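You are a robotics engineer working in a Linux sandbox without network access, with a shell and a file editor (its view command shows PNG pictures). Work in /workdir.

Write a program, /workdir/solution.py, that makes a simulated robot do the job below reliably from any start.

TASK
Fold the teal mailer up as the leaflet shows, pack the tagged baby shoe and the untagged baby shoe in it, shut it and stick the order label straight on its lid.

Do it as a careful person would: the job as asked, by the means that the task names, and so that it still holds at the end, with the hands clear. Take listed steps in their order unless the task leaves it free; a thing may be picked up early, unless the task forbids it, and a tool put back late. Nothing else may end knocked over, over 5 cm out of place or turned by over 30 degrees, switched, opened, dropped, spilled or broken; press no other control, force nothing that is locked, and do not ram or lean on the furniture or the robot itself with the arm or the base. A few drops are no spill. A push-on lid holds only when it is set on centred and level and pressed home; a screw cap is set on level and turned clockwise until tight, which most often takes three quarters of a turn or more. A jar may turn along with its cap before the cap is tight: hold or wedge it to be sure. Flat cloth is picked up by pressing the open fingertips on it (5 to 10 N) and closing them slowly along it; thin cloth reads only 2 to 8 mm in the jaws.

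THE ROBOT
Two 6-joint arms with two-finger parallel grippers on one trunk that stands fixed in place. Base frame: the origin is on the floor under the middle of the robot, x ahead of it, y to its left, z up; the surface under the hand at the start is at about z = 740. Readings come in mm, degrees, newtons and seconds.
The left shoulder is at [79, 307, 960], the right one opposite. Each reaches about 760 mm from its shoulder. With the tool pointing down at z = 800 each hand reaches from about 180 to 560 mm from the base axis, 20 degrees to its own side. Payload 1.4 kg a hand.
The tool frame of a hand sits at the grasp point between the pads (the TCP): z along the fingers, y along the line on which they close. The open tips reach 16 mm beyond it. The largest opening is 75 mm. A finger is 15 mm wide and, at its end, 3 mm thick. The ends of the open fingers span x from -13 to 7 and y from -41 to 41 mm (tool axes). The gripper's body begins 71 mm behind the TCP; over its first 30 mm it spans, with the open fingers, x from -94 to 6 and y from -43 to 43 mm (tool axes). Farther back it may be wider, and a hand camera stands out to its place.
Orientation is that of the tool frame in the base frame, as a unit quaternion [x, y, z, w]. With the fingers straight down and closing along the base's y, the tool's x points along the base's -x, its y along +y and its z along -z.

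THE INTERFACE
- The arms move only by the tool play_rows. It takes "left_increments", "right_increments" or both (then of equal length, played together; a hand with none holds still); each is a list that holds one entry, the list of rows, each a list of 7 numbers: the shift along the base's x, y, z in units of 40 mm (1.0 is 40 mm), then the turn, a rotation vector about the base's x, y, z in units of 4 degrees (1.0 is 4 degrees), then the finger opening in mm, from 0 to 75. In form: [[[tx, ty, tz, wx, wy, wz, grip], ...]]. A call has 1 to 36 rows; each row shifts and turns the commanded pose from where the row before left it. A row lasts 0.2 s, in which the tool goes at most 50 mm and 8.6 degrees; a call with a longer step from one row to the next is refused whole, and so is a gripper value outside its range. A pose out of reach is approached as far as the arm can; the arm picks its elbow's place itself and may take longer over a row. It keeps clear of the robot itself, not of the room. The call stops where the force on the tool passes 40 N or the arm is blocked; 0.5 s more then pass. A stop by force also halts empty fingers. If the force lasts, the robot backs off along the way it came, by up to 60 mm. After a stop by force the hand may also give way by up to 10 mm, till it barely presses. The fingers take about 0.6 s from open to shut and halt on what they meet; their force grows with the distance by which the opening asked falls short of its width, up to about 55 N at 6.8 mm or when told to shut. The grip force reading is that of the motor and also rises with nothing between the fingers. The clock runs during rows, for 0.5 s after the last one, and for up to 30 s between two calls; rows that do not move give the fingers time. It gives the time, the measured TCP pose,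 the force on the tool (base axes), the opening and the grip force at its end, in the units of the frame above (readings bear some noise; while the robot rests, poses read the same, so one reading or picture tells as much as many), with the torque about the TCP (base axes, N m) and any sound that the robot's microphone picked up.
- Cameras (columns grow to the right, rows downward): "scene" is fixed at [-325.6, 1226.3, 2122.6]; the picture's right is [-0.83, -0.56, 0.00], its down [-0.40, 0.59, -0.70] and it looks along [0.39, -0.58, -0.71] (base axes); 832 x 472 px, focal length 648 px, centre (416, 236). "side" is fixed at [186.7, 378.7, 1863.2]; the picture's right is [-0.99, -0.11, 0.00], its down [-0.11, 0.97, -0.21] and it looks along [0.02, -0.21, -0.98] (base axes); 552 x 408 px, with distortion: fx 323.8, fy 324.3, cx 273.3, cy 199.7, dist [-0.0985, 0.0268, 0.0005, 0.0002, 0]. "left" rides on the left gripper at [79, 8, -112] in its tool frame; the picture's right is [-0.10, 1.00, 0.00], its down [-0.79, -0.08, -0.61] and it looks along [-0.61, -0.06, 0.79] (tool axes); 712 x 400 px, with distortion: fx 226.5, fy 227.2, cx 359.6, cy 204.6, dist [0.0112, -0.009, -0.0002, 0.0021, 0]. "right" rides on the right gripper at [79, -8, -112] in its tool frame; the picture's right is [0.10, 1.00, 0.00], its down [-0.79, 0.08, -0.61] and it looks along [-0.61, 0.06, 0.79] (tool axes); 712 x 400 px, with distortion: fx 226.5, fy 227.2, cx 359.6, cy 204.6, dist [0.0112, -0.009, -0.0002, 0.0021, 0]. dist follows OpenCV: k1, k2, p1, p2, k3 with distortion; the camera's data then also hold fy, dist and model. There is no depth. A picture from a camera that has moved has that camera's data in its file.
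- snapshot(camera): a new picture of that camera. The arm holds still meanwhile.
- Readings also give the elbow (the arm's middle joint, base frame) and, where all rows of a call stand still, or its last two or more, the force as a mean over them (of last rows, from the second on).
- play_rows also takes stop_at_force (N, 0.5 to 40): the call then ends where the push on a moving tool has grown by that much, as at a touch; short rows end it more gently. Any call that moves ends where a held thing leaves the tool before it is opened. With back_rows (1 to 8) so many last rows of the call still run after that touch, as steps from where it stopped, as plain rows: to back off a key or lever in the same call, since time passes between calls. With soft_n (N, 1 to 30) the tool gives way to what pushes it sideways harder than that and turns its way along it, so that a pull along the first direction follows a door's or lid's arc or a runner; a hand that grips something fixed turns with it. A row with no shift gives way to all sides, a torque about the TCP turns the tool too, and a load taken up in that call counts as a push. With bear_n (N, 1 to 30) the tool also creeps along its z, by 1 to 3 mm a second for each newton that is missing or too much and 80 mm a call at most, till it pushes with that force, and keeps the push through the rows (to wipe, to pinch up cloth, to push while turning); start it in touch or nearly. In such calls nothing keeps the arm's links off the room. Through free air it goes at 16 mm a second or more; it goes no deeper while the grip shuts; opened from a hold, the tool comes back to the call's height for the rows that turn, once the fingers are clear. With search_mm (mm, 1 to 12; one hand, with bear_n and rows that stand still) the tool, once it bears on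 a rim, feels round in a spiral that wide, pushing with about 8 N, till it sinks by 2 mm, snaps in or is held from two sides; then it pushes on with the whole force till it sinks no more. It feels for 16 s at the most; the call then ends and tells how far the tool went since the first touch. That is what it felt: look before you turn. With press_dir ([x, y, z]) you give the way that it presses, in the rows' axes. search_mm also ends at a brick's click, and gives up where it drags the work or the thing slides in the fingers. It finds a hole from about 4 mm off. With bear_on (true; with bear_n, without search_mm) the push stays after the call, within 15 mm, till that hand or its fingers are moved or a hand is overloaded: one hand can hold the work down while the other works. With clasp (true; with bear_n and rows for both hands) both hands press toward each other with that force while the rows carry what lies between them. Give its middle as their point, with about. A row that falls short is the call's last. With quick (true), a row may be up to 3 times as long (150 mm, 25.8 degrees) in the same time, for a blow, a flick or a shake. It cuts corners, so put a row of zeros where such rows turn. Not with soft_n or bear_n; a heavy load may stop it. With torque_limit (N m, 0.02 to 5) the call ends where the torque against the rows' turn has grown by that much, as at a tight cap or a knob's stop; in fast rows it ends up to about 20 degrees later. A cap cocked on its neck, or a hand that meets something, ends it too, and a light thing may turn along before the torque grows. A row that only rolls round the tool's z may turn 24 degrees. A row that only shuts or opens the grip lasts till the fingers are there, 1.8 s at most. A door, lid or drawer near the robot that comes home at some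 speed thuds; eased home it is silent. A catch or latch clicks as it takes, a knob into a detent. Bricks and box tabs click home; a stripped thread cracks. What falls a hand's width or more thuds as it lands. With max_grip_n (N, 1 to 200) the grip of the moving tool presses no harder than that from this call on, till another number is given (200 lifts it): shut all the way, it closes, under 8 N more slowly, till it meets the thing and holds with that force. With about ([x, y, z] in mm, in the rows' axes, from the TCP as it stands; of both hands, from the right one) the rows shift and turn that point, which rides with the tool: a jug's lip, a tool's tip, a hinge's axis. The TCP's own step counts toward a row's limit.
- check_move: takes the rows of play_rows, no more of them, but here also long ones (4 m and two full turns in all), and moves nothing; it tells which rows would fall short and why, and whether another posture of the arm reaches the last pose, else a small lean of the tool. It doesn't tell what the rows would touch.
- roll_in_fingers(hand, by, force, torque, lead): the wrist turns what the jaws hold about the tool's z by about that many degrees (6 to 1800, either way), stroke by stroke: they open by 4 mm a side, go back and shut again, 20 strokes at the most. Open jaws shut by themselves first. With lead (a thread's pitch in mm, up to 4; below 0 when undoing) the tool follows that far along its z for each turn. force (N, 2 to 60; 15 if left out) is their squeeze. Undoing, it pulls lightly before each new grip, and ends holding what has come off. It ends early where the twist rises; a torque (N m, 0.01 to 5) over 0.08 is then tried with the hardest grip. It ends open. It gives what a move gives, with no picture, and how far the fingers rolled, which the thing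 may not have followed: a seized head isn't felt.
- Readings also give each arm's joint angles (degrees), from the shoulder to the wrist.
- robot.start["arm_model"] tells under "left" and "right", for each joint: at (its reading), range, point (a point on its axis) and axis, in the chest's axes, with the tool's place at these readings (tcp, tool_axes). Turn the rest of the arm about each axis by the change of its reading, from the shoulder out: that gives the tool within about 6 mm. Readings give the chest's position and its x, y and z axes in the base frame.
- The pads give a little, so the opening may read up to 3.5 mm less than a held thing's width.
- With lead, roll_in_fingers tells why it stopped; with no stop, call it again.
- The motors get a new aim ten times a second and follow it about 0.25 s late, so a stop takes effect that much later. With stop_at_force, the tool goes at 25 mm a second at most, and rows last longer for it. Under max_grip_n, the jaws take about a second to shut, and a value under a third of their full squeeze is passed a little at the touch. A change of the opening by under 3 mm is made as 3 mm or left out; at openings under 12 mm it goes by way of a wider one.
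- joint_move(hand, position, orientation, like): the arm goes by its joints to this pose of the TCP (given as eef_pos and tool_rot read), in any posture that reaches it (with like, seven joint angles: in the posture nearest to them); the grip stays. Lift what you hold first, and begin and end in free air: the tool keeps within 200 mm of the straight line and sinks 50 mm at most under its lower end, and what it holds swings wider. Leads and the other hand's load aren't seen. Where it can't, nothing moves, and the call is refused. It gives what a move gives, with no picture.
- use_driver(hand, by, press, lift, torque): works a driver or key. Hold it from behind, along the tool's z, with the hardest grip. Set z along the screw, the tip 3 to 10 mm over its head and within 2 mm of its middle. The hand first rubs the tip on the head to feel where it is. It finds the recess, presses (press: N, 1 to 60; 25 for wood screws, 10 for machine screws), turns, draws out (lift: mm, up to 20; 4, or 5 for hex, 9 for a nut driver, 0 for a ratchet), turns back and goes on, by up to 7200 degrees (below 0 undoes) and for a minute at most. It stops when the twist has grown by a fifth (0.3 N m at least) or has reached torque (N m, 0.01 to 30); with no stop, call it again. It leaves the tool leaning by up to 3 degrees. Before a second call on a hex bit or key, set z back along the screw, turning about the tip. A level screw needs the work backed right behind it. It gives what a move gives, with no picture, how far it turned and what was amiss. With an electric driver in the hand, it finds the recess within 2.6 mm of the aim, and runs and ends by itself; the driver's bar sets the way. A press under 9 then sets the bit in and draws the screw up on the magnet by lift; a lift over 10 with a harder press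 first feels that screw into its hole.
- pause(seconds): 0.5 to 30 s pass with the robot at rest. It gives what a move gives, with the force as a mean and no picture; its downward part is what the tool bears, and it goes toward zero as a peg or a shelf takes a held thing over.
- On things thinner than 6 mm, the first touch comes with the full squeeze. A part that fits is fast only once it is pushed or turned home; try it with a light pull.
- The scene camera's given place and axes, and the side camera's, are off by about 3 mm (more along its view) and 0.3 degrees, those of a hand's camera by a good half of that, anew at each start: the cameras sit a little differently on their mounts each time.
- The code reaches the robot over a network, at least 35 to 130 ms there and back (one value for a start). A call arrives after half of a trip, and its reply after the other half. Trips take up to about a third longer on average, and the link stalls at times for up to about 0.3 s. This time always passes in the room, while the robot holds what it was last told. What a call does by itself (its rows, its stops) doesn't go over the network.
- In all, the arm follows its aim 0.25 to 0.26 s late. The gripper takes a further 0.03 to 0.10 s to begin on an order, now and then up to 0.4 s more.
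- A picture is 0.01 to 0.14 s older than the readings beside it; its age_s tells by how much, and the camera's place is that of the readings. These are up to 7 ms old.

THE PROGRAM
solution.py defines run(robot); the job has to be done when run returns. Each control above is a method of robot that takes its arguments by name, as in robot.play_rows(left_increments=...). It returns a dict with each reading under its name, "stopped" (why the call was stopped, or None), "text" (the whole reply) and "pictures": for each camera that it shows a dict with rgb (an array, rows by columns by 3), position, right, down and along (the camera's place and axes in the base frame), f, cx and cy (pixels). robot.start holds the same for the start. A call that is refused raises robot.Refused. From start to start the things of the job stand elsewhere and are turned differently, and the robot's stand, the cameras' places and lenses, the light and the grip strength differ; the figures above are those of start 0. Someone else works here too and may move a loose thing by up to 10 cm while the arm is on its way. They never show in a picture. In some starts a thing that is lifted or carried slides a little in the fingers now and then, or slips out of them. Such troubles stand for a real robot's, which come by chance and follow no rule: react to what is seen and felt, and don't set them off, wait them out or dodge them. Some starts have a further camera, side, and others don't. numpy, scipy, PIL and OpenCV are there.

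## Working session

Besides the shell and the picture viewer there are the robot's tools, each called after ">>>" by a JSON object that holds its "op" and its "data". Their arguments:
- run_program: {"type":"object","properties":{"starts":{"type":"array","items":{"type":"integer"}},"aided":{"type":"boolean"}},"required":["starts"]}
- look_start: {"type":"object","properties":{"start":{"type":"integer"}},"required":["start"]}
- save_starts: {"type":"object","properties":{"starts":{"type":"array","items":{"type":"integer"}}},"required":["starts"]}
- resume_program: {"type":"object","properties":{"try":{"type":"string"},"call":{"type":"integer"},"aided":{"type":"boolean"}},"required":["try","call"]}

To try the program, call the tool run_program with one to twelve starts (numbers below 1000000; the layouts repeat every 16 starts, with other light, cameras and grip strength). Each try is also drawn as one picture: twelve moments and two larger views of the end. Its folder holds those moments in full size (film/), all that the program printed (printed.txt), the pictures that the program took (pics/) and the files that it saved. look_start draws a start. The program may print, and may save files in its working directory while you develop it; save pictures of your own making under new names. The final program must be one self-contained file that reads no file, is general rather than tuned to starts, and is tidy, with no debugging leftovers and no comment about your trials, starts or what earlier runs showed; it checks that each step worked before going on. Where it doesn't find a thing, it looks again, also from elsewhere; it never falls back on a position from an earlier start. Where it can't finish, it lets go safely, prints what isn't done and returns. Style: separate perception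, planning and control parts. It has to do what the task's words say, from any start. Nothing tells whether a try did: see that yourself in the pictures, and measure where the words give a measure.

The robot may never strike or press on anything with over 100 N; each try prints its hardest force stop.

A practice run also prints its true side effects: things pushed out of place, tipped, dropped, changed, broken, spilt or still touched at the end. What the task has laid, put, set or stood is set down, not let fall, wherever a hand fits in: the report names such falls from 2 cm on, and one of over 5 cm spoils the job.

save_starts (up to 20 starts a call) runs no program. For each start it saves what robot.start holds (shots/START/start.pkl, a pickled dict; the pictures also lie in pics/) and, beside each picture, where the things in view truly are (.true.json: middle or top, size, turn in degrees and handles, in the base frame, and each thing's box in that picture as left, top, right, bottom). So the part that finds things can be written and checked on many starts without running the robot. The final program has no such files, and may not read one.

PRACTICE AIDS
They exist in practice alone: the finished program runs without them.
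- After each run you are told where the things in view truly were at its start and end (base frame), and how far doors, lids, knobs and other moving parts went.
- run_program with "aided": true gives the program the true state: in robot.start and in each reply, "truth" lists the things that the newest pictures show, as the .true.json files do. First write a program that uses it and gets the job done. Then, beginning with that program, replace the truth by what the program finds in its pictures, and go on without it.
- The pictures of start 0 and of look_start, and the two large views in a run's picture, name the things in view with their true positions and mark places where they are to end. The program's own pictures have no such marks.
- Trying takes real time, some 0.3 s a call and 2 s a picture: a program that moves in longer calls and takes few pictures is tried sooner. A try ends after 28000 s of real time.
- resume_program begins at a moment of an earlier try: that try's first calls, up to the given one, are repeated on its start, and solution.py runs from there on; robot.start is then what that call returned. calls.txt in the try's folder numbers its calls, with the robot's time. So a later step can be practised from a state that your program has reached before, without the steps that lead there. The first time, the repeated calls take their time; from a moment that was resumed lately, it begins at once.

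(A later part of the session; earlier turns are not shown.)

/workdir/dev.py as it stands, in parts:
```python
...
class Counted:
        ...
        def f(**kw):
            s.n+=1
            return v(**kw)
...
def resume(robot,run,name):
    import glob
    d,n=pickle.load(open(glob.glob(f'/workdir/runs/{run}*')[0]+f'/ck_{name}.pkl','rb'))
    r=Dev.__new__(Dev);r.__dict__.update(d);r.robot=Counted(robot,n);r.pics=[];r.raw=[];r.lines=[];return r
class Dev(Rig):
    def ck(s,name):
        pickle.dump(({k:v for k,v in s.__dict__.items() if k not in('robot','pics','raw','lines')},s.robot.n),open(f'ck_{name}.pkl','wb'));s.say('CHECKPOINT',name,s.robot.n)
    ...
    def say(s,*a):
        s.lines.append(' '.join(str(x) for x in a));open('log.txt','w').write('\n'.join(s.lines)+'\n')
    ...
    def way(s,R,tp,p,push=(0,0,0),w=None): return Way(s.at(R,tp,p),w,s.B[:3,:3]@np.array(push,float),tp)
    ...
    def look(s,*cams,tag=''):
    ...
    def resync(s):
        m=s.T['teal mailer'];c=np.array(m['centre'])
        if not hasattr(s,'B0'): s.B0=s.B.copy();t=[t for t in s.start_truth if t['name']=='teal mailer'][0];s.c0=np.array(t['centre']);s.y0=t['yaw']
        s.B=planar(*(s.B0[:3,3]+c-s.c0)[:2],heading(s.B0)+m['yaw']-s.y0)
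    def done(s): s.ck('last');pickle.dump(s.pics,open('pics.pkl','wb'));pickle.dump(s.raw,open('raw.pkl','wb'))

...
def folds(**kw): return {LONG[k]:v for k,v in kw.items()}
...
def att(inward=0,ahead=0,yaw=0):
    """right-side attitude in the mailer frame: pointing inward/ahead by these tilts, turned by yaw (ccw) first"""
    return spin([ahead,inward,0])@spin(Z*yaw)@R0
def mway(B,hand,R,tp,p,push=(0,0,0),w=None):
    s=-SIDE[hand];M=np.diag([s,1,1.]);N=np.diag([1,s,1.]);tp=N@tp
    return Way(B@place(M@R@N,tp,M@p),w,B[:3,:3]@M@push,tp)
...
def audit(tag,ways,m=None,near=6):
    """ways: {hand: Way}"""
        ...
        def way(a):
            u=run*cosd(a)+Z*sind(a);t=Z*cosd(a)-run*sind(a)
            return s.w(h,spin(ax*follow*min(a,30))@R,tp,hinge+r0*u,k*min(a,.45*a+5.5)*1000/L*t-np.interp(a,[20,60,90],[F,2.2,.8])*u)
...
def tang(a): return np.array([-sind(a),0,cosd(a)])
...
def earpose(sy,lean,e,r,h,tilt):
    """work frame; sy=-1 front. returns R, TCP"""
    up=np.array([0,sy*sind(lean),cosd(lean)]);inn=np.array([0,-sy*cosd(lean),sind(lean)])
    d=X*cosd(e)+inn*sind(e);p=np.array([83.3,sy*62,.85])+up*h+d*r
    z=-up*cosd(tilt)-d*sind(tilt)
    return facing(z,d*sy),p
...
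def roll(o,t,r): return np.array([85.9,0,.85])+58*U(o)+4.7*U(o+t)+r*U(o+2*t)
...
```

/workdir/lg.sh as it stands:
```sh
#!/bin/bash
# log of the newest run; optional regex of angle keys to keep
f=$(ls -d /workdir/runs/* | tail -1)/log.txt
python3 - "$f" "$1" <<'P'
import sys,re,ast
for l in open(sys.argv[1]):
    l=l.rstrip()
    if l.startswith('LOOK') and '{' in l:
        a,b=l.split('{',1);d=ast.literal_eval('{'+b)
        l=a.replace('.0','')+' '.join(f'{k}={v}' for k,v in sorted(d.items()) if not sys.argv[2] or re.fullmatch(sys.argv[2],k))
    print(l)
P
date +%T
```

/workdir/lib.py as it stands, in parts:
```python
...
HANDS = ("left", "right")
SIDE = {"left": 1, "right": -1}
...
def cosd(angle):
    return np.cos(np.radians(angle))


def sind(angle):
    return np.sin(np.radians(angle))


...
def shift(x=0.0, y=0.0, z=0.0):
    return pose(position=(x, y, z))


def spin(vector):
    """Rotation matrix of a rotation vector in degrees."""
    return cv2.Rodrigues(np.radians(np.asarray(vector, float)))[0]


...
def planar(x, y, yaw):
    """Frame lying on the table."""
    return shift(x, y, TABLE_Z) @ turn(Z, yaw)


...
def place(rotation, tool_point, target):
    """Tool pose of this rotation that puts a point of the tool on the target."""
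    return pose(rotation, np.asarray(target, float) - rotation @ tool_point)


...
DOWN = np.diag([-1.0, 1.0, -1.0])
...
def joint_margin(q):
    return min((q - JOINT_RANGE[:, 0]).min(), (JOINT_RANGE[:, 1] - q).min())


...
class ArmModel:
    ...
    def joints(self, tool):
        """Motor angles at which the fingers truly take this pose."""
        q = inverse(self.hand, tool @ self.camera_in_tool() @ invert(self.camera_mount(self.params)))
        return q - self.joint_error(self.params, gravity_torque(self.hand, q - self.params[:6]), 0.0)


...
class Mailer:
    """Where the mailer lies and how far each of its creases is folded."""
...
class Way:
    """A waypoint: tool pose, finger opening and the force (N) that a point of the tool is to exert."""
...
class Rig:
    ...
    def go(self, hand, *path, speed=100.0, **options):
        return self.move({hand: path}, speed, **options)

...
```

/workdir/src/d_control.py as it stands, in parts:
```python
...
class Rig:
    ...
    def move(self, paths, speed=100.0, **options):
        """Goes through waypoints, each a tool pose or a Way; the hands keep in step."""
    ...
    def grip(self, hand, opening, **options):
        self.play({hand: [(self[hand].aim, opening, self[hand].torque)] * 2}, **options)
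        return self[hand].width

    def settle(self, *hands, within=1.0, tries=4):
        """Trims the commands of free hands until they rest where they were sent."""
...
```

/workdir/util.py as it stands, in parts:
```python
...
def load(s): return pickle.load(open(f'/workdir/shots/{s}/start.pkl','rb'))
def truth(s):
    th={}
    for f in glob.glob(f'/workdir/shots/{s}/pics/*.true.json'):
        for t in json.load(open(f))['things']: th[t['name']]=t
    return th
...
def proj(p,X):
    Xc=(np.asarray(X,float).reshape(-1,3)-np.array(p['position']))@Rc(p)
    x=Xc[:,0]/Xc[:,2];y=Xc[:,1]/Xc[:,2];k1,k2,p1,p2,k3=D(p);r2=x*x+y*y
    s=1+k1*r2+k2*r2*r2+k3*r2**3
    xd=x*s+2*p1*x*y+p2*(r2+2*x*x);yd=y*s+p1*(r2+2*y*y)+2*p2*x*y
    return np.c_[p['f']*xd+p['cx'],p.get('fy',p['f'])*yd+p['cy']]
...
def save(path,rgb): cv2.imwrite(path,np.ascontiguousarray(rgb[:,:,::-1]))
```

```bash
cd /workdir && cat src/c_perception.py; cat show.py
```

```text
# =============================================================================
# Perception
# =============================================================================

class Picture:
    """A picture with its camera's lens and pose."""

    def __init__(self, data):
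        self.rgb = np.asarray(data["rgb"])
        self.height, self.width = self.rgb.shape[:2]
        self.focal = np.array([data["f"], data.get("fy", data["f"])], float)
        self.centre = np.array([data["cx"], data["cy"]], float)
        self.distortion = np.array(data.get("dist", np.zeros(5)), float)
        axes = np.array([data["right"], data["down"], data["along"]], float).T
        self.pose = pose(Rotation.from_matrix(axes).as_matrix(), data["position"])
        self.hand = self.posture = self.opening = None

    def taken_by(self, arm):
        self.hand, self.posture, self.opening = arm.hand, arm.posture(), arm.width
        self.pose = arm.model.camera(self.posture)

    def project(self, points, camera=None):
        """Pixels of points; those behind the camera or far off its axis come out far outside."""
        local = apply(invert(self.pose if camera is None else camera), points)
        depth = np.maximum(local[..., 2], 1e-3)
        x, y = local[..., 0] / depth, local[..., 1] / depth
        k1, k2, p1, p2, k3 = self.distortion
        r2 = np.minimum(x * x + y * y, 3.6)
        radial = 1 + r2 * (k1 + r2 * (k2 + r2 * k3))
        xc, yc = np.clip(x, -2, 2), np.clip(y, -2, 2)
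        u = x * radial + 2 * p1 * xc * yc + p2 * (r2 + 2 * xc * xc)
        v = y * radial + p1 * (r2 + 2 * yc * yc) + 2 * p2 * xc * yc
        return np.clip(np.stack([u, v], -1) * self.focal + self.centre, -2e4, 2e4)

    def rays(self, pixels, camera=None):
        lens = np.array([[self.focal[0], 0, self.centre[0]], [0, self.focal[1], self.centre[1]], [0, 0, 1]])
        flat = cv2.undistortPoints(np.asarray(pixels, float).reshape(-1, 1, 2), lens, self.distortion)[:, 0]
        return unit(np.c_[flat, np.ones(len(flat))] @ (self.pose if camera is None else camera)[:3, :3].T)

    def at_height(self, pixels, z):
        rays = self.rays(pixels)
        return self.pose[:3, 3] + rays * ((z - self.pose[2, 3]) / rays[:, 2:])

    def inside(self, pixels, border=4):
        return ((pixels >= border) & (pixels <= np.array([self.width, self.height]) - 1 - border)).all(-1)


def sample(image, pixels):
    """Bilinear values of an image on a two-dimensional array of pixels."""
    pixels = pixels.astype(np.float32)
    return cv2.remap(image, pixels[..., 0], pixels[..., 1], cv2.INTER_LINEAR, borderMode=cv2.BORDER_REPLICATE)


def tealness(rgb):
    rgb = rgb.astype(np.float32)
    return (rgb[..., 1] + rgb[..., 2]) / 2 - rgb[..., 0]


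def outline_samples(polygon, spacing=4.0):
    """Points along a counter-clockwise polygon, with their outward normals."""
    points, normals = [], []
    for a, b in zip(polygon, np.roll(polygon, -1, axis=0)):
        length = np.linalg.norm(b - a)
        if length >= 6:
            along = (b - a) / length
            for distance in np.linspace(2.5, length - 2.5, max(1, int(length / spacing))):
                points.append([*(a + along * distance), 0])
                normals.append([along[1], -along[0], 0])
    return np.array(points), np.array(normals)


def edge_normals(picture, camera, points, normals, tangents):
    """Pixels of edge points, and the unit image normals that point out of the shape."""
    pixels = picture.project(points, camera)
    along = picture.project(points + tangents, camera) - pixels
    across = np.c_[along[:, 1], -along[:, 0]] / (np.linalg.norm(along, axis=1, keepdims=True) + 1e-9)
    outward = ((picture.project(points + normals, camera) - pixels) * across).sum(1)
    return pixels, across * np.sign(outward)[:, None]


def find_edges(image, pixels, normals, span, level=0.0, contrast=12.0):
    """Searches along the normals for a fall from above the level to below it."""
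    offsets = np.arange(-span - 3, span + 3.01, 0.5)
    profile = sample(image, pixels[:, None] + normals[:, None] * offsets[None, :, None]) - level
    fall = (profile[:, 4:-8] - profile[:, 8:-4]) * ((profile[:, :-12] > contrast) & (profile[:, 12:] < -contrast))
    best = np.clip(fall.argmax(1), 1, fall.shape[1] - 2)
    before, peak, after = (fall[np.arange(len(best)), best + k] for k in (-1, 0, 1))
    found = (peak > 0.7 * contrast) & (before > 0) & (after > 0)
    fraction = np.clip(0.5 * (before - after) / (before - 2 * peak + after - 1e-6), -1, 1)
    return pixels + normals * (offsets[best + 6] + 0.5 * fraction)[:, None], found


def robust_steps(residuals, count, scale, damping, rounds=4):
    """Gauss-Newton from zero with Cauchy weights; gives the solution and its residuals."""
    x = np.zeros(count)
    for _ in range(rounds):
        r = residuals(x)
        jacobian = np.array([(residuals(x + 1e-3 * e) - r) / 1e-3 for e in np.eye(count)]).T
        weight = 1 / (1 + (r / scale) ** 2)
        x = x - np.linalg.solve(jacobian.T @ (jacobian * weight[:, None]) + np.diag(damping),
                                jacobian.T @ (weight * r) + damping * x)
    return x, residuals(x)


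def fit_blank(picture, camera, spans=(25, 16, 10, 6, 4, 3, 3)):
    """Pose of the camera over the flat blank and the outline points that it sees, or None."""
    image = cv2.GaussianBlur(tealness(picture.rgb), (0, 0), 0.6)
    points, normals = outline_samples(BLANK_OUTLINE)
    tangents = np.cross(Z, normals)
    for span in spans:
        facing = ((camera[:3, 3] - points) * normals).sum(1) > 0
        points[:, 2] = np.where(facing, CARD / 2, CARD)
        pixels, across = edge_normals(picture, camera, points, normals, tangents)
        edges, found = find_edges(image, pixels, across, span)
        found &= picture.inside(pixels)
        if found.sum() < 40:
            return None

        def moved(x):
            return pose(spin(x[:3]) @ camera[:3, :3], camera[:3, 3] + x[3:])

        step, errors = robust_steps(
            lambda x: ((picture.project(points[found], moved(x)) - edges[found]) * across[found]).sum(1),
            6, span / 5, np.array([0.03] * 3 + [0.003] * 3))
        camera = moved(step)
    good = np.abs(errors) < 1.0
    return (camera, points[found][good]) if good.sum() >= 60 and good.mean() > 0.75 else None


FINGERTIPS = np.array([[5.5, -39.7, 16.0], [5.5, 39.7, 16.0]])


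def fingertip_pixels(picture, mount):
    """Pixels of the two open fingertips in a hand camera's picture."""
    image = picture.rgb.max(2).astype(np.float32)
    tips = []
    for u, v in np.round(picture.project(FINGERTIPS, mount)).astype(int):
        patch = cv2.resize(image[v - 14:v + 22, u - 18:u + 18], None, fx=4, fy=4, interpolation=cv2.INTER_CUBIC)
        level = (np.percentile(patch[-40:], 15) + np.median(patch[:24])) / 2
        labels = cv2.connectedComponents((patch < level).astype(np.uint8))[1]
        rows, columns = np.nonzero(labels == np.bincount(labels[-8:].ravel(), minlength=2)[1:].argmax() + 1)
        if len(rows) < 100:
            return np.full((2, 2), np.nan)
        near = (rows >= rows.min() + 6) & (rows < rows.min() + 22)
        tips.append([u - 18.5 + (columns[near].mean() + 0.5) / 4, v - 14.5 + rows.min() / 4])
    return np.array(tips)


def calibrate_fingers(model, pictures):
    """Finds where the camera sits relative to the fingertips."""
    tips = np.nanmedian([fingertip_pixels(p, model.mount) for p in pictures], axis=0)
    model.finger_shift = least_squares(
        lambda x: np.r_[(pictures[0].project(FINGERTIPS, shift(*x) @ model.mount) - tips).ravel() / 0.3, x / 2.5],
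        np.zeros(3)).x


def calibrate_arms(models, views, blank):
    """Fits both arm models and the blank's frame to views (picture, camera over the blank, points)."""
    size = len(ArmModel.PRIOR)
    seen = [(picture, points[::len(points) // 16], camera) for picture, camera, points in views]
    seen = [(picture, points, picture.project(points, camera)) for picture, points, camera in seen]
    start = np.array([blank[0, 3], blank[1, 3], heading(blank)])

    def residuals(x):
        params = dict(zip(HANDS, x[3:].reshape(2, size)))
        frame = planar(*x[:3])
        errors = [(picture.project(apply(frame, points),
                                   models[picture.hand].camera(picture.posture, params[picture.hand]))
                   - pixels).ravel() * 4 / np.sqrt(len(points)) for picture, points, pixels in seen]
        priors = [(params[hand] - ArmModel.PRIOR) / ArmModel.SPREAD for hand in HANDS]
        return np.concatenate(errors + priors + [(x[:3] - start) / (6, 6, 1)])

    fit = least_squares(residuals, np.concatenate([start] + [models[hand].params for hand in HANDS]), max_nfev=8)
    for hand, params in zip(HANDS, fit.x[3:].reshape(2, size)):
        models[hand].params = params
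    return planar(*fit.x[:3]), np.sqrt(2 * fit.cost / len(views)) / 4
import sys,glob,pickle,cv2,numpy as np
sys.path.insert(0,'/workdir')
run=sorted(glob.glob('/workdir/runs/*'))[-1] if sys.argv[1]=='-' else glob.glob(f'/workdir/runs/{sys.argv[1]}*')[0]
P=pickle.load(open(run+'/pics.pkl','rb'));ims=[]
for k in sys.argv[2:]:
    tag,c,p=P[int(k)][:3];im=p.rgb[:,:,::-1]
    if c in('left','right'): im=im[::-1,::-1][100:400,106:606]
    else:
        u,v=p.project(np.array([420,-20,800.])).astype(int);w=int(p.focal[0]/np.linalg.norm(p.pose[:3,3]-[420,-20,800])*290);hh=int(w*.6)
        im=cv2.resize(cv2.getRectSubPix(np.ascontiguousarray(im),(2*w,2*hh),(float(u),float(v))),(500,300),interpolation=cv2.INTER_CUBIC)
    im=(255*(im/255.)**.8).astype(np.uint8).copy();cv2.putText(im,f'{k} {c} {tag}',(4,14),0,.5,(0,255,255),1);ims.append(im)
n=3 if len(ims)!=4 else 2
while len(ims)%n and len(ims)>n: ims.append(ims[0]*0)
cv2.imwrite('/workdir/tmp/o.png',np.vstack([np.hstack(ims[i:i+n]) for i in range(0,len(ims),n)]))
```

```bash
cd /workdir && cat > tmp/shoes.py <<'E'
import sys;sys.path.insert(0,'/workdir')
from util import *
ims=[]
for n in range(16):
    S=load(n);T=truth(n);p=S['pictures']['left']
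    for nm in ('tagged baby shoe','untagged baby shoe'):
        c=np.array(T[nm]['centre']);uv=proj(p,c)[0]
        if 60<uv[0]<650 and 50<uv[1]<350 and np.linalg.norm(c-p['position'])<380:
            im=cv2.getRectSubPix(p['rgb'],(130,130),tuple(map(float,uv)))[::-1,::-1]
            im=cv2.resize(im,(300,300),interpolation=cv2.INTER_CUBIC);cv2.putText(im,f"{n} {nm[:3]} {T[nm]['yaw']:.0f}",(4,16),0,.55,(255,255,0),1);ims.append(im)
ims=ims[:15]
save('tmp/o.png',np.vstack([np.hstack(ims[i:i+5]) for i in range(0,15,5)]))
E
python3 tmp/shoes.py
```

```text
Traceback (most recent call last):
  File "/workdir/tmp/shoes.py", line 12, in <module>
    save('tmp/o.png',np.vstack([np.hstack(ims[i:i+5]) for i in range(0,15,5)]))
                                ~~~~~~~~~^^^^^^^^^^^^
ValueError: need at least one array to concatenate
```

View /workdir/tmp/o.png

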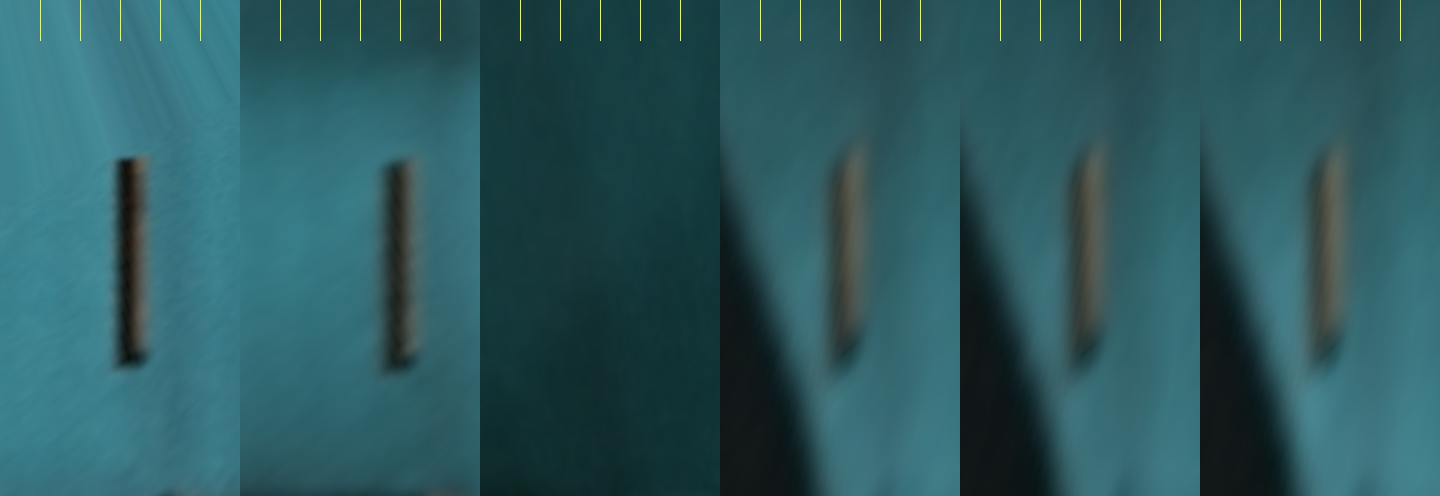

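```bash
cd /workdir && cat > tmp/shoes.py <<'E'
import sys;sys.path.insert(0,'/workdir')
from util import *
ims=[]
for n in range(16):
    S=load(n);T=truth(n)
    for nm in ('tagged baby shoe','untagged baby shoe'):
      for cam in ('left','right'):
        p=S['pictures'][cam]
        c=np.array(T[nm]['centre']);uv=proj(p,c)[0];d=(c-p['position'])@p['along']
        if 50<uv[0]<660 and 40<uv[1]<360 and d>0:
            w=int(226/d*170)
            im=cv2.getRectSubPix(p['rgb'],(w,w),tuple(map(float,uv)))[::-1,::-1]
            im=cv2.resize(im,(280,280),interpolation=cv2.INTER_CUBIC);cv2.putText(im,f"{n} {nm[:3]} {T[nm]['yaw']:.0f}",(4,16),0,.55,(255,255,0),1);ims.append((d,im))
ims=[i for d,i in sorted(ims,key=lambda t:t[0])][:15];print(len(ims))
while len(ims)%5: ims.append(ims[0]*0)
save('tmp/o.png',np.vstack([np.hstack(ims[i:i+5]) for i in range(0,len(ims),5)]))
E
python3 tmp/shoes.py
```

```text
15
```

View /workdir/tmp/o.png

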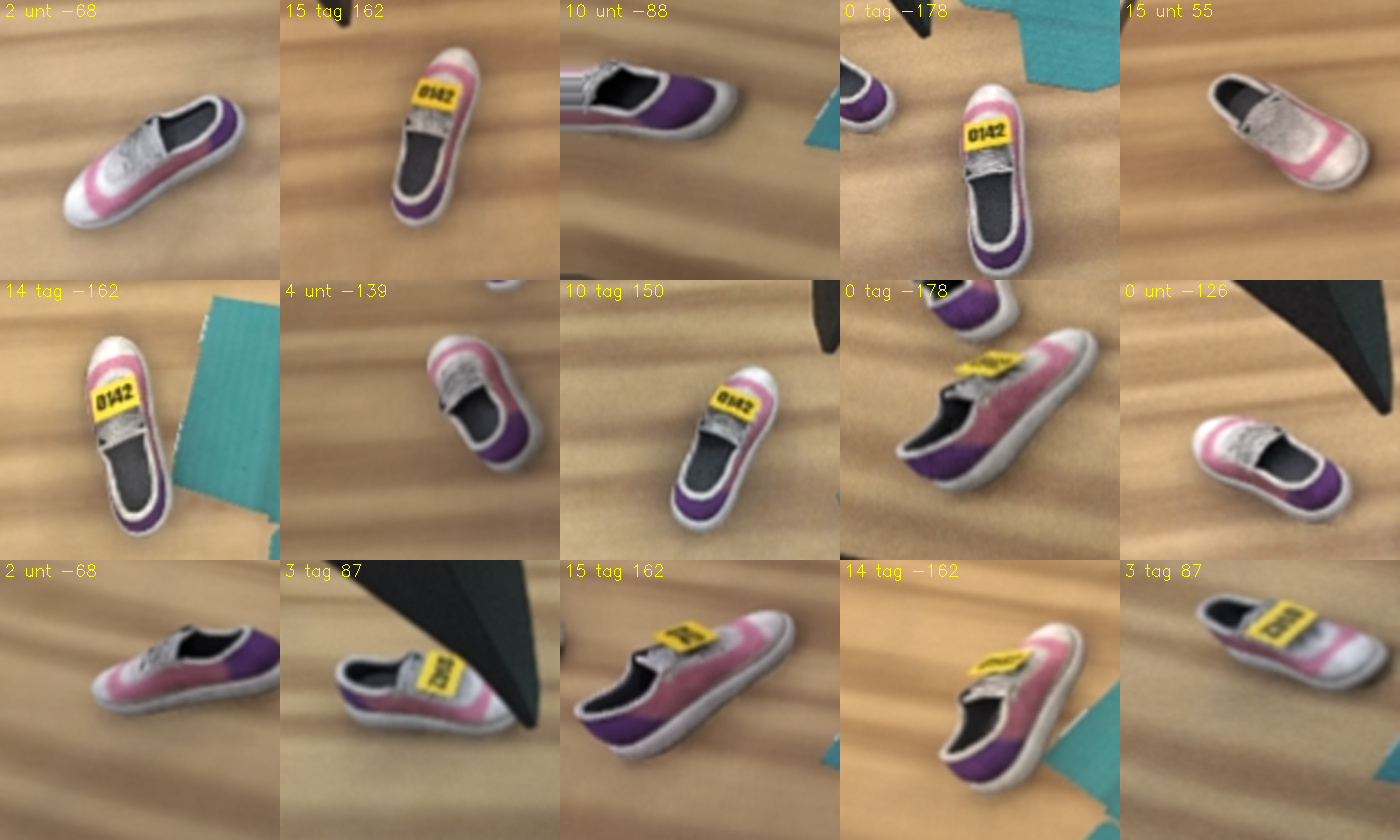

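```bash
cd /workdir && cat >> dev.py <<'E'
def _walls(r,h,g):
    tp=[0,0,16]
    def FW(z,w,f=0): return r.w(h,att(30,0,90),tp,[45,-62,z],[0,0,-f],w=w)
    r.go(h,FW(90,45),FW(28,45),speed=120);r.go(h,FW(28,0),FW(28,0),FW(28,0));r.say('w',r[h].width)
    r.B=shift(18,0,0)@r.B;r.go(h,FW(28,0),FW(28,0,7),speed=40);r.look('scene');r.resync()
    def E(lean,a,f=0,up=0,dx=0,fy=0,c=-39,fx=0):
        p=earpose(1,lean,79,23,55.2,0)[1];way=r.w(g,att(18,a,90),[0,-39,16],p+[dx,0,up],[fx,fy,-f],w=75);way.point=np.array([0,c*-SIDE[g],16.]);return way
    r.go(g,E(30,-2,up=70),E(30,-2,up=15),speed=120);r.settle(g,within=1.5);r.ck('over')
    r.go(g,E(30,-2,up=3),E(30,-2,1),E(29,-2,2.5,fy=-.5,fx=-.4,dx=-1),E(25,-2,3.5,fy=-1,fx=-1,dx=-4),E(12,-2,4,fy=-.8,fx=-1,dx=-4),speed=30)
    p=r.now(g,[0,-39,16]);r.say(p);r.look(g);fx=-1+np.clip(.2*(83.5-p[0]),-1.5,1.5)
    r.go(g,E(6,-2,4,fy=-.6,fx=fx,dx=-4),E(0,0,5,fy=-.3,fx=fx,dx=-4),E(-1,0,9,c=0,dx=-4,fx=fx),speed=40);r.say(r.now(g,[0,-39,16]));r.look(g)
    r.go(h,FW(28,0),FW(28,20),FW(28,20),FW(110,20),speed=120);r.look('scene')
Dev.walls=_walls
def _rollin(r,h,y=-20):
    Yv=y*Y
    def L(p,tl,w,f=(0,0,0)): return r.w(h,att(tl),[0,w/2+3,16],np.array(p)+Yv,f,w=w)
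    def O(z,tl,w,f,x=86.8): return r.w(h,att(tl),[0,-max(w,6)/2,16],[x,y,z],f,w=w)
    r.go(h,L([190,0,125],30,0),L([185,0,66],35,0),speed=150)
    r.go(h,*[L(roll(o,t,39),tl,w,f*tang(o+2*t)) for o,t,tl,w,f in((33,12,38,5,0),(45,17,44,20,.3),(58,19,50,38,.5),(70,20,55,48,.7),(80,21,55,48,1),(90,21,55,48,1.2))],speed=50);r.say(r.now(h,[0,27,16]),roll(90,21,39));r.look(h)
    r.go(h,O(50,38,48,[-1.2,0,-1]),O(49,18,44,[-1.2,0,-2]),O(43,4,39,[-1.2,0,-2.5]),O(33,0,29,[-1.2,0,-2.5]),O(28,0,14,[-1,0,-2]),speed=40);r.say(r.now(h,[0,-7,16]));r.look(h)
    C=O(28,0,0,[-1,0,0]);r.go(h,C,C,C,C,C,speed=30,max_grip_n=18);r.say('w',r[h].width,r[h].reading[h+'_finger_force'],r.now(h,[0,0,16]));r.look(h)
    for f in(12,17,22):
        r.go(h,O(26,0,0,[-1,0,-f]),speed=30);r.say(f,r[h].width,r[h].reading[h+'_finger_force'],r.now(h,[0,0,16]))
        if 'heard' in r[h].reading: break
    r.look('scene')
Dev.rollin=_rollin
def _shoe(r,name,yb,h='left'):
    t=r.T[name];c=np.array(t['centre']);best=None;tp=np.array([0,0,16.])
    for sg in(0,180):
        for tilt in range(0,41,5):
            R=spin(Z*(t['yaw']+sg))@spin(Y*-tilt)@DOWN;T=place(R,tp,[c[0],c[1],760]);P=r.w(h,att(tilt,0,90),tp,[0,yb,22])
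            m=min(joint_margin(r[h].model.joints(a)) for a in(T,shift(0,0,90)@T,P.tool));cost=-min(m,20)+.2*abs(tilt-10)
            if best is None or cost<best[0]: best=cost,T,tilt,m
    _,T,tilt,m=best;r.say('shoe',name,tilt,m)
    r.go(h,Way(shift(0,0,130)@T,70),speed=200);r.settle(h,within=2);r.look(h);r.go(h,T,speed=100);r.say('w',r.grip(h,0,max_grip_n=15),r[h].reading[h+'_finger_force']);r.go(h,shift(0,0,110)@T,speed=120);w=r[h].width;r.say(w);r.look(h)
    P=lambda z,w=None:r.w(h,att(tilt,0,90),tp,[0,yb,z],w=w)
    r.go(h,P(130),P(95),speed=200);r.settle(h,within=1.5);r.look(h);r.go(h,P(30),P(21),speed=70);r.say(r.now(h,tp));r.go(h,P(21,w+7),P(21,w+7),P(21,w+7),P(110),speed=90,max_grip_n=200);r.look(h,'scene')
    r.say({k:(v['centre'],v['yaw'],v['tilt']) for k,v in r.T.items() if 'shoe' in k})
Dev.shoe=_shoe
def lidpt(al,s,d,x): return np.array([x,62-s*cosd(al)-d*sind(al),59+s*sind(al)-d*cosd(al)])
def _shut(r,h,g,al0=154):
    tp=np.array([0,0,16.])
    def FW(z,w,f=0,x=65,y=-62): return r.w(g,att(55,0,90),tp,[x,y,z],[0,0,-f],w=w)
    r.go(g,FW(120,30,x=90),FW(70,30,x=75),speed=150);r.settle(g,within=2);r.go(g,FW(42,30),speed=60);r.go(g,FW(42,0),FW(42,0),FW(42,0),FW(42,0,5));r.say('w',r[g].width)
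    s=80
    def P(al,d=0,x=62,lean=None,k=1):
        M=k*3*(8+.82*max(0,(90-al+65-8)/1.82));n=np.array([0,-sind(al),-cosd(al)]);f=n if lean is None else np.array([0,-sind(lean),-cosd(lean)])
        off=np.interp(al,[0,60,90,154],[1,5,6,16])
        return r.w(h,att(55,np.interp(al,[60,150],[0,20])),tp,lidpt(al,s,-off-d,x),M/s/(f@n)*f,w=0)
    r.go(h,r.w(h,att(40,10),tp,[140,120,150],w=0),P(al0,14,115,k=0),P(al0,14,k=0),speed=150);r.look(h,'scene')
    r.go(h,*[P(a) for a in(al0,140,125,110,95)],speed=70);r.look(g,'scene');r.go(h,P(80),P(70,lean=50),P(60,lean=25),speed=70);r.look(g,'scene');r.ck('lid60')
    r.go(g,FW(42,0),FW(42,20),FW(42,20),FW(80,20,x=80),FW(85,0,x=60,y=-100),FW(72,0,x=30,y=-95),speed=100);r.look(g,'scene')
    r.go(h,P(48,lean=15),P(38,lean=10),P(31,lean=5),speed=50);r.look(g,'scene')
    r.go(g,r.w(g,att(55,0,90),tp,[30,-60,76],[0,.6,0]),speed=30);r.look(g,'scene')
    r.go(h,P(22,lean=5),P(14,lean=0),speed=30);r.look(g,'scene')
    r.go(g,FW(80,0,x=40,y=-100),speed=80);r.go(h,P(6,lean=0),P(0,lean=0),P(0,lean=0,k=3),speed=30);r.look(g,'scene');r.ck('pressed')
    r.go(h,P(0,lean=0,k=0),P(0,10,k=0),speed=30);r.look(g,'scene');r.go(h,P(0,40,130,k=0),speed=60);r.look(g,'scene')
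Dev.shut=_shut
E
cat > solution.py <<'E'
import sys
sys.path.insert(0,'/workdir')
from dev import *
def run(robot):
    r=resume(robot,'064','pre2')
    try: exp(r)
    finally: r.done()
def exp(r):
    h,g='right','left';tp=[0,0,16];y=-20
    r.off(h,110);r.walls(h,g);r.ck('earheld');assert not r.ang or r.ang['Lo']>20
    r.rollin(h);r.ck('side1');assert not r.ang or r.ang['Ri']>80
    H=r.w(h,att(8),[0,0,16],[83.3,-19,22],[-1,0,-10],w=0);H=r.w(h,att(0),[0,0,16],[83.3,-19,22],[-1,0,-10],w=0);H.point=np.array([0,12,30.]);r.go(h,H,max_grip_n=200);r.off(g,70)
    r.rollin(g);r.ck('side2');assert not r.ang or r.ang['Li']>80
    def O(k,z,w,x=83.3,yy=y): return r.w(k,att(0),[0,0,16],[x,yy,z],w=w)
    r.move({k:[O(k,22,0),O(k,22,18),O(k,22,18),O(k,70,18,83.3,-40),O(k,130,18,170,-60)] for k in HANDS},speed=100,max_grip_n=200);r.look('scene');r.resync();r.ck('box')
    r.shoe('tagged baby shoe',23);r.shoe('untagged baby shoe',-25);r.resync();r.ck('packed')
    r.shut(h,g)
E
python3 dry.py; cat > tmp/aud.py <<'E'
import sys;sys.path.insert(0,'/workdir')
from dev import *
tp=np.array([0,0,16.])
W=lambda h,R,tp,p,w=0:mway(B,h,R,np.array(tp,float),np.array(p,float),np.zeros(3),w)
for bx in(370,430):
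  B=planar(bx,-10,-90)
  for al in (154,125,95,60,31,0):
    st=dict(F=91,B=91,lid=90-al,T=91,Lw=93,Rw=93,Lfe=90,Lbe=90,Rfe=90,Rbe=90,Ro=90,Rt=90,Ri=90,Lo=90,Lt=90,Li=90);m=Mailer(B,folds(**st))
    off=np.interp(al,[0,60,90,154],[1,5,6,16])
    audit(f'{al}',{'right':W('right',att(55,np.interp(al,[60,150],[0,20])),tp,lidpt(al,80,-off,62)),'left':W('left',att(55,0,90),tp,[65,-62,42] if al>50 else [30,-95,72])},m,14)
E
python3 tmp/aud.py
```

```text
dry: time 92 {'L13 hh': 5, 'L15 hh': 13, 'L16 hh': 12}
154 | r q[10 45 99 -3 42 28] mg 40/40 tab 94 xmin 363 lid:-5#2 T:12#11 Rw:-5#2 | l q[ 26  21 144 -17  43 -50] mg 31/31 tab 26 xmin 261 F:-2#9 Lfe:-4#2 Lo:-5#2 Lt:-1#2 Li:-1#2 | hh 216
125 | r q[10 39 98 11 40 25] mg 38/38 tab 134 xmin 348 lid:-4#2 Rw:-4#2 | l q[ 26  21 144 -17  43 -50] mg 31/31 tab 26 xmin 261 F:-2#9 Lfe:-4#2 Lo:-5#2 Lt:-1#2 Li:-1#2 | hh 205
95 | r q[ 11  34 100  21  39  23] mg 37/37 tab 155 xmin 318 lid:-2#2 Rw:-2#2 | l q[ 26  21 144 -17  43 -50] mg 31/31 tab 26 xmin 261 F:-2#9 Lfe:-4#2 Lo:-5#2 Lt:-1#2 Li:-1#2 | hh 177
60 | r q[ 12  31 106  27  37  20] mg 35/35 tab 147 xmin 284 lid:2#23 Rw:4#24 | l q[ 26  21 144 -17  43 -50] mg 31/31 tab 26 xmin 261 F:-2#9 T:8#17 Lfe:-4#2 Lo:-5#2 Lt:-1#2 Li:-1#2 Lw:11#15 | hh 150
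31 | r q[ 13  30 117  16  37  21] mg 35/35 tab 119 xmin 253 lid:1#23 Rw:4#24 | l q[ 36  12 147 -20  48 -38] mg 28/28 tab 56 xmin 228  | hh 120
0 | r q[ 13  35 122   5  37  22] mg 35/35 tab 76 xmin 240 lid:-1#31 Rfe:11#24 Ro:6#25 Rt:4#33 Ri:4#33 Rw:4#24 | l q[ 36  12 147 -20  48 -38] mg 28/28 tab 56 xmin 228  | hh 112
154 | r q[ 9 56 77  9 41 26] mg 39/39 tab 94 xmin 423 lid:-5#2 T:12#11 Rw:-5#2 | l q[ 21  29 129  -5  40 -56] mg 38/38 tab 26 xmin 321 F:-2#9 Lfe:-4#2 Lo:-5#2 Lt:-1#2 Li:-1#2 | hh 216
125 | r q[ 9 51 75 23 40 24] mg 38/38 tab 134 xmin 408 lid:-4#2 Rw:-4#2 | l q[ 21  29 129  -5  40 -56] mg 38/38 tab 26 xmin 321 F:-2#9 Lfe:-4#2 Lo:-5#2 Lt:-1#2 Li:-1#2 | hh 205
95 | r q[ 9 46 79 32 38 21] mg 36/36 tab 155 xmin 378 lid:-2#2 Rw:-2#2 | l q[ 21  29 129  -5  40 -56] mg 38/38 tab 26 xmin 321 F:-2#9 Lfe:-4#2 Lo:-5#2 Lt:-1#2 Li:-1#2 | hh 177
60 | r q[10 43 85 37 36 17] mg 34/34 tab 147 xmin 344 lid:2#23 Rw:4#24 | l q[ 21  29 129  -5  40 -56] mg 38/38 tab 26 xmin 321 F:-2#9 T:8#17 Lfe:-4#2 Lo:-5#2 Lt:-1#2 Li:-1#2 Lw:11#15 | hh 150
31 | r q[11 40 98 27 36 19] mg 34/34 tab 119 xmin 313 lid:1#23 Rw:4#24 | l q[ 30  21 134  -9  45 -45] mg 41/41 tab 56 xmin 288  | hh 120
0 | r q[ 11  44 104  17  37  19] mg 35/35 tab 76 xmin 300 lid:-1#31 Rfe:11#24 Ro:6#25 Rt:4#33 Ri:4#33 Rw:4#24 | l q[ 30  21 134  -9  45 -45] mg 41/41 tab 56 xmin 288  | hh 112
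```

```bash
cd /workdir && python3 - <<'E'
s=open('dev.py').read()
s=s.replace("def FW(z,w,f=0,x=65,y=-62): return r.w(g,att(55,0,90),tp,[x,y,z],[0,0,-f],w=w)","def FW(z,w,f=0,x=48,y=-62): return r.w(g,att(55,0,90),tp,[x,y,z],[0,f/4,-f],w=w)")
s=s.replace("r.go(g,FW(120,30,x=90),FW(70,30,x=75),speed=150);r.settle(g,within=2);r.go(g,FW(42,30),speed=60);r.go(g,FW(42,0),FW(42,0),FW(42,0),FW(42,0,5))","r.go(g,FW(130,30,x=70),FW(75,30),speed=150);r.settle(g,within=2);r.go(g,FW(46,30),speed=60);r.go(g,FW(46,0),FW(46,0),FW(46,0),FW(46,0,4))")
s=s.replace("r.go(g,FW(42,0),FW(42,20),FW(42,20),FW(80,20,x=80),FW(85,0,x=60,y=-100)","r.go(g,FW(46,0),FW(46,20),FW(46,20),FW(78,20,x=62),FW(80,0,x=60,y=-100)")
s=s.replace("r.go(h,*[P(a) for a in(al0,140,125,110,95)],speed=70);r.look(g,'scene');r.go(h,P(80),P(70,lean=50)","r.go(h,*[P(a) for a in(al0,140,125,110)],P(95,lean=80),speed=70);r.look(g,'scene');r.go(h,P(80,lean=55),P(70,lean=40)")
open('dev.py','w').write(s)
s=open('solution.py').read()
s=s.replace("O(k,130,18,170,-60)","O(k,130,18,220,-60)")
open('solution.py','w').write(s)
E
python3 dry.py
```

```text
dry: time 92 {'L13 hh': 5, 'L15 hh': 13}
```

>>> {"op": "resume_program", "data": {"try": "064_start3", "call": 241, "aided": true}}

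```text
start 3: the program crashed; ended at 413 s after 40 calls; force stops 0; side effects: mailer right side is still touched; mailer right inner is still touched; mailer left side is still touched; mailer left inner is still touched; picture: runs/065_start3/film.png
truly, at the start (base frame, mm): teal mailer middle [431.0, -43.0, 741.0], turned -87.0 degrees; tagged baby shoe middle [430.0, 258.0, 761.0], turned 87.0 degrees; teal mailer inside top [435.0, -43.0, 742.0], turned -87.0 degrees; untagged baby shoe middle [610.0, 205.0, 761.0], turned -59.0 degrees; order label middle [542.0, -427.0, 815.0], turned -55.0 degrees; teal mailer right front ear middle [347.0, -159.0, 741.0], turned to -0.0 degrees (shut 90.0, open 0.0); teal mailer left front ear middle [335.0, 63.0, 741.0], turned to -0.0 degrees (shut 90.0, open 0.0); teal mailer right wall top middle [439.0, -189.0, 741.0], turned to 0.0 degrees (shut 90.0, open 0.0); teal mailer right outer wall middle [437.0, -158.0, 741.0], turned to 0.0 degrees (shut 90.0, open 0.0); teal mailer right inner wall middle [440.0, -220.0, 741.0], turned to 0.0 degrees (shut 90.0, open 0.0); teal mailer left wall top middle [423.0, 103.0, 741.0], turned to 0.0 degrees (shut 90.0, open 0.0); teal mailer left inner wall middle [421.0, 134.0, 741.0], turned to 0.0 degrees (shut 90.0, open 0.0); teal mailer left outer wall middle [425.0, 72.0, 741.0], turned to 0.0 degrees (shut 90.0, open 0.0); teal mailer front wall middle [340.0, -48.0, 741.0], turned to 0.0 degrees (shut 90.0, open 0.0); teal mailer right back ear middle [526.0, -149.0, 741.0], turned to 0.0 degrees (shut 90.0, open 0.0); teal mailer left back ear middle [514.0, 73.0, 741.0], turned to 0.0 degrees (shut 90.0, open 0.0)
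truly, at the end (base frame, mm): teal mailer middle [370.0, -21.0, 741.0], turned -88.0 degrees; tagged baby shoe middle [430.0, 258.0, 761.0], turned 87.0 degrees; teal mailer inside top [374.0, -21.0, 742.0], turned -88.0 degrees; untagged baby shoe middle [610.0, 205.0, 761.0], turned -59.0 degrees; order label middle [542.0, -427.0, 815.0], turned -55.0 degrees; teal mailer right wall top middle [374.0, -105.0, 800.0], turned to 71.7 degrees (shut 90.0, open 0.0); teal mailer right inner wall middle [373.0, -103.0, 772.0], turned to 108.5 degrees (shut 90.0, open 0.0); teal mailer left wall top middle [366.0, 63.0, 798.0], turned to 100.9 degrees (shut 90.0, open 0.0); teal mailer right outer wall middle [374.0, -107.0, 770.0], turned to 89.8 degrees (shut 90.0, open 0.0); teal mailer left front ear middle [331.0, 61.0, 769.0], turned to 89.5 degrees (shut 90.0, open 0.0); teal mailer right front ear middle [338.0, -106.0, 769.0], turned to 89.6 degrees (shut 90.0, open 0.0); teal mailer left inner wall middle [367.0, 52.0, 771.0], turned to 62.7 degrees (shut 90.0, open 0.0); teal mailer left outer wall middle [366.0, 65.0, 770.0], turned to 89.5 degrees (shut 90.0, open 0.0); teal mailer right back ear middle [409.0, -103.0, 770.0], turned to 89.6 degrees (shut 90.0, open 0.0); teal mailer front wall middle [307.0, -24.0, 770.0], turned to 87.8 degrees (shut 90.0, open 0.0); teal mailer back wall middle [433.0, -19.0, 770.0], turned to 87.4 degrees (shut 90.0, open 0.0)
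truly, parts that move: teal mailer right front ear turns from 90 (shut) to 0 (open) degrees: -0 at the start, -0 to 90 on the way, 89.6 at the end; teal mailer left front ear turns from 90 (shut) to 0 (open) degrees: -0 at the start, -0 to 90 on the way, 89.5 at the end; teal mailer right wall top turns from 90 (shut) to 0 (open) degrees: 0 at the start, -0.6 to 87.4 on the way, 71.7 at the end; teal mailer right outer wall turns from 90 (shut) to 0 (open) degrees: 0 at the start, 0 to 90.4 on the way, 89.8 at the end; teal mailer right inner wall turns from 90 (shut) to 0 (open) degrees: 0 at the start, 0 to 108.5 on the way, 108.5 at the end; teal mailer left wall top turns from 90 (shut) to 0 (open) degrees: 0 at the start, 0 to 103.7 on the way, 100.9 at the end; teal mailer left inner wall turns from 90 (shut) to 0 (open) degrees: 0 at the start, 0 to 63.3 on the way, 62.7 at the end; teal mailer left outer wall turns from 90 (shut) to 0 (open) degrees: 0 at the start, 0 to 90.4 on the way, 89.5 at the end
Traceback (most recent call last):
  File "solution.py", line 6, in run
    try: exp(r)
         ~~~^^^
  File "solution.py", line 13, in exp
    r.rollin(g);r.ck('side2');assert not r.ang or r.ang['Li']>80
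                                     ^^^^^^^^^^^^^^^^^^^^^^^^^^^
AssertionError
```

```bash
cd /workdir && ./lg.sh 'F|B|lid|T|[LR].*' | cut -c1-230
```

```text
w 1.3
LOOK 0  [370, -22, 741] -88 tilt 0 F=89.6 Lbe=76.6 Lfe=85.9 Li=6.1 Lo=35.2 Lt=19.1 Rbe=77.1 Rfe=85.7 Ri=15.1 Ro=33.3 Rt=9.7
CHECKPOINT over 251
[81.9 48.4 61.6]
LOOK 1  [370, -22, 741] -88 tilt 0 B=79.0 F=89.7 Lbe=90.4 Lfe=86.1 Li=6.1 Lo=35.2 Lt=19.1 Rbe=77.1 Rfe=85.9 Ro=33.3 Rt=9.7
[83.6 35.3 57.2]
LOOK 2  [370, -22, 741] -88 tilt 0 F=89.8 Lbe=88.3 Lfe=86.1 Li=6.1 Lo=34.4 Lt=19.1 Lw=93.4 Rbe=87.9 Rfe=85.8 Ro=32.2 Rt=9.7
LOOK 3  [370, -22, 741] -88 tilt 0 B=90.9 F=89.9 Lbe=88.2 Lfe=86.3 Li=6.1 Lo=34.0 Lt=19.1 Lw=93.4 Rfe=86.0 Ri=15.1 Ro=32.2
CHECKPOINT earheld 257
[ 60.2 -21.   87.5] [58.1  0.  92.2]
LOOK 4  [369, -22, 741] -88 tilt 0 F=90.2 Lbe=88.1 Lfe=86.6 Li=6.1 Lo=33.2 Lt=19.1 Rbe=90.0 Rfe=90.0 Ri=27.2 Ro=90.4 Rt=19.8
  ! 387.9 stopped in row 22 (right hand): the held thing left the tool; the commanded pose is now the measured one [] [0.4, 0.5, 1.4] [-1.2, -2.3, 2.5]
[ 86.4 -19.2  32.8]
LOOK 5  [370, -22, 741] -87 tilt 0 F=90.4 Lbe=89.3 Lfe=88.0 Li=6.1 Lo=33.2 Lt=19.1 Rbe=90.0 Rfe=90.0 Ri=79.7 Ro=90.4 Rt=87.3
w 11.1 15.4 [ 80.3 -18.8  31.8]
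LOOK 6  [370, -22, 741] -87 tilt 0 F=90.3 Lbe=88.8 Lfe=87.4 Li=6.1 Lo=33.2 Lt=19.1 Rbe=89.8 Rfe=89.8 Ri=85.8 Ro=90.3 Rt=83.2
12 11.1 16.3 [ 80.5 -18.3  30.3]
17 11.1 15.5 [ 79.3 -19.3  29.5]
22 11.3 16.5 [ 81.  -18.3  27.8]
LOOK 7  [370, -22, 741] -87 tilt 0 F=90.1 Lbe=88.6 Lfe=87.1 Li=6.1 Lo=33.2 Lt=19.1 Rbe=89.8 Rfe=89.8 Ri=85.9 Ro=90.3 Rt=83.2
CHECKPOINT side1 268
[ 59.7 -20.7  88.1] [58.1  0.  92.2]
LOOK 8  [370, -21, 741] -88 tilt 0 B=87.5 F=87.9 Lbe=90.0 Lfe=90.0 Li=13.1 Lo=90.4 Lt=35.1 Rfe=89.6 Ri=108.2 Ro=89.8 Rt=72.1
[ 88.  -20.   33.9]
LOOK 9  [370, -21, 741] -88 tilt 0 F=87.9 Lbe=90.0 Lfe=90.0 Li=57.9 Lo=90.4 Lt=103.7 Rbe=89.6 Rfe=89.6 Ri=108.5 Ro=89.8 Rt=71.7
w 13.4 14.9 [ 81.3 -20.6  33.5]
LOOK 10  [370, -21, 741] -88 tilt 0 F=87.8 Lbe=89.6 Lfe=89.6 Li=63.2 Lo=89.7 Lt=100.3 Rbe=89.6 Rfe=89.6 Ri=108.5 Ro=89.8 Rt=71.7
12 13.3 15.2 [ 82.4 -20.5  32.9]
17 13.3 15.0 [ 82.9 -20.4  32.4]
22 13.6 16.0 [ 83.6 -20.2  31.3]
LOOK 11  [370, -21, 741] -88 tilt 0 F=87.8 Lbe=89.5 Lfe=89.5 Li=62.7 Lo=89.5 Lt=100.9 Rbe=89.6 Rfe=89.6 Ri=108.5 Ro=89.8 Rt=71.7
CHECKPOINT side2 281
CHECKPOINT last 281
17:17:12
```

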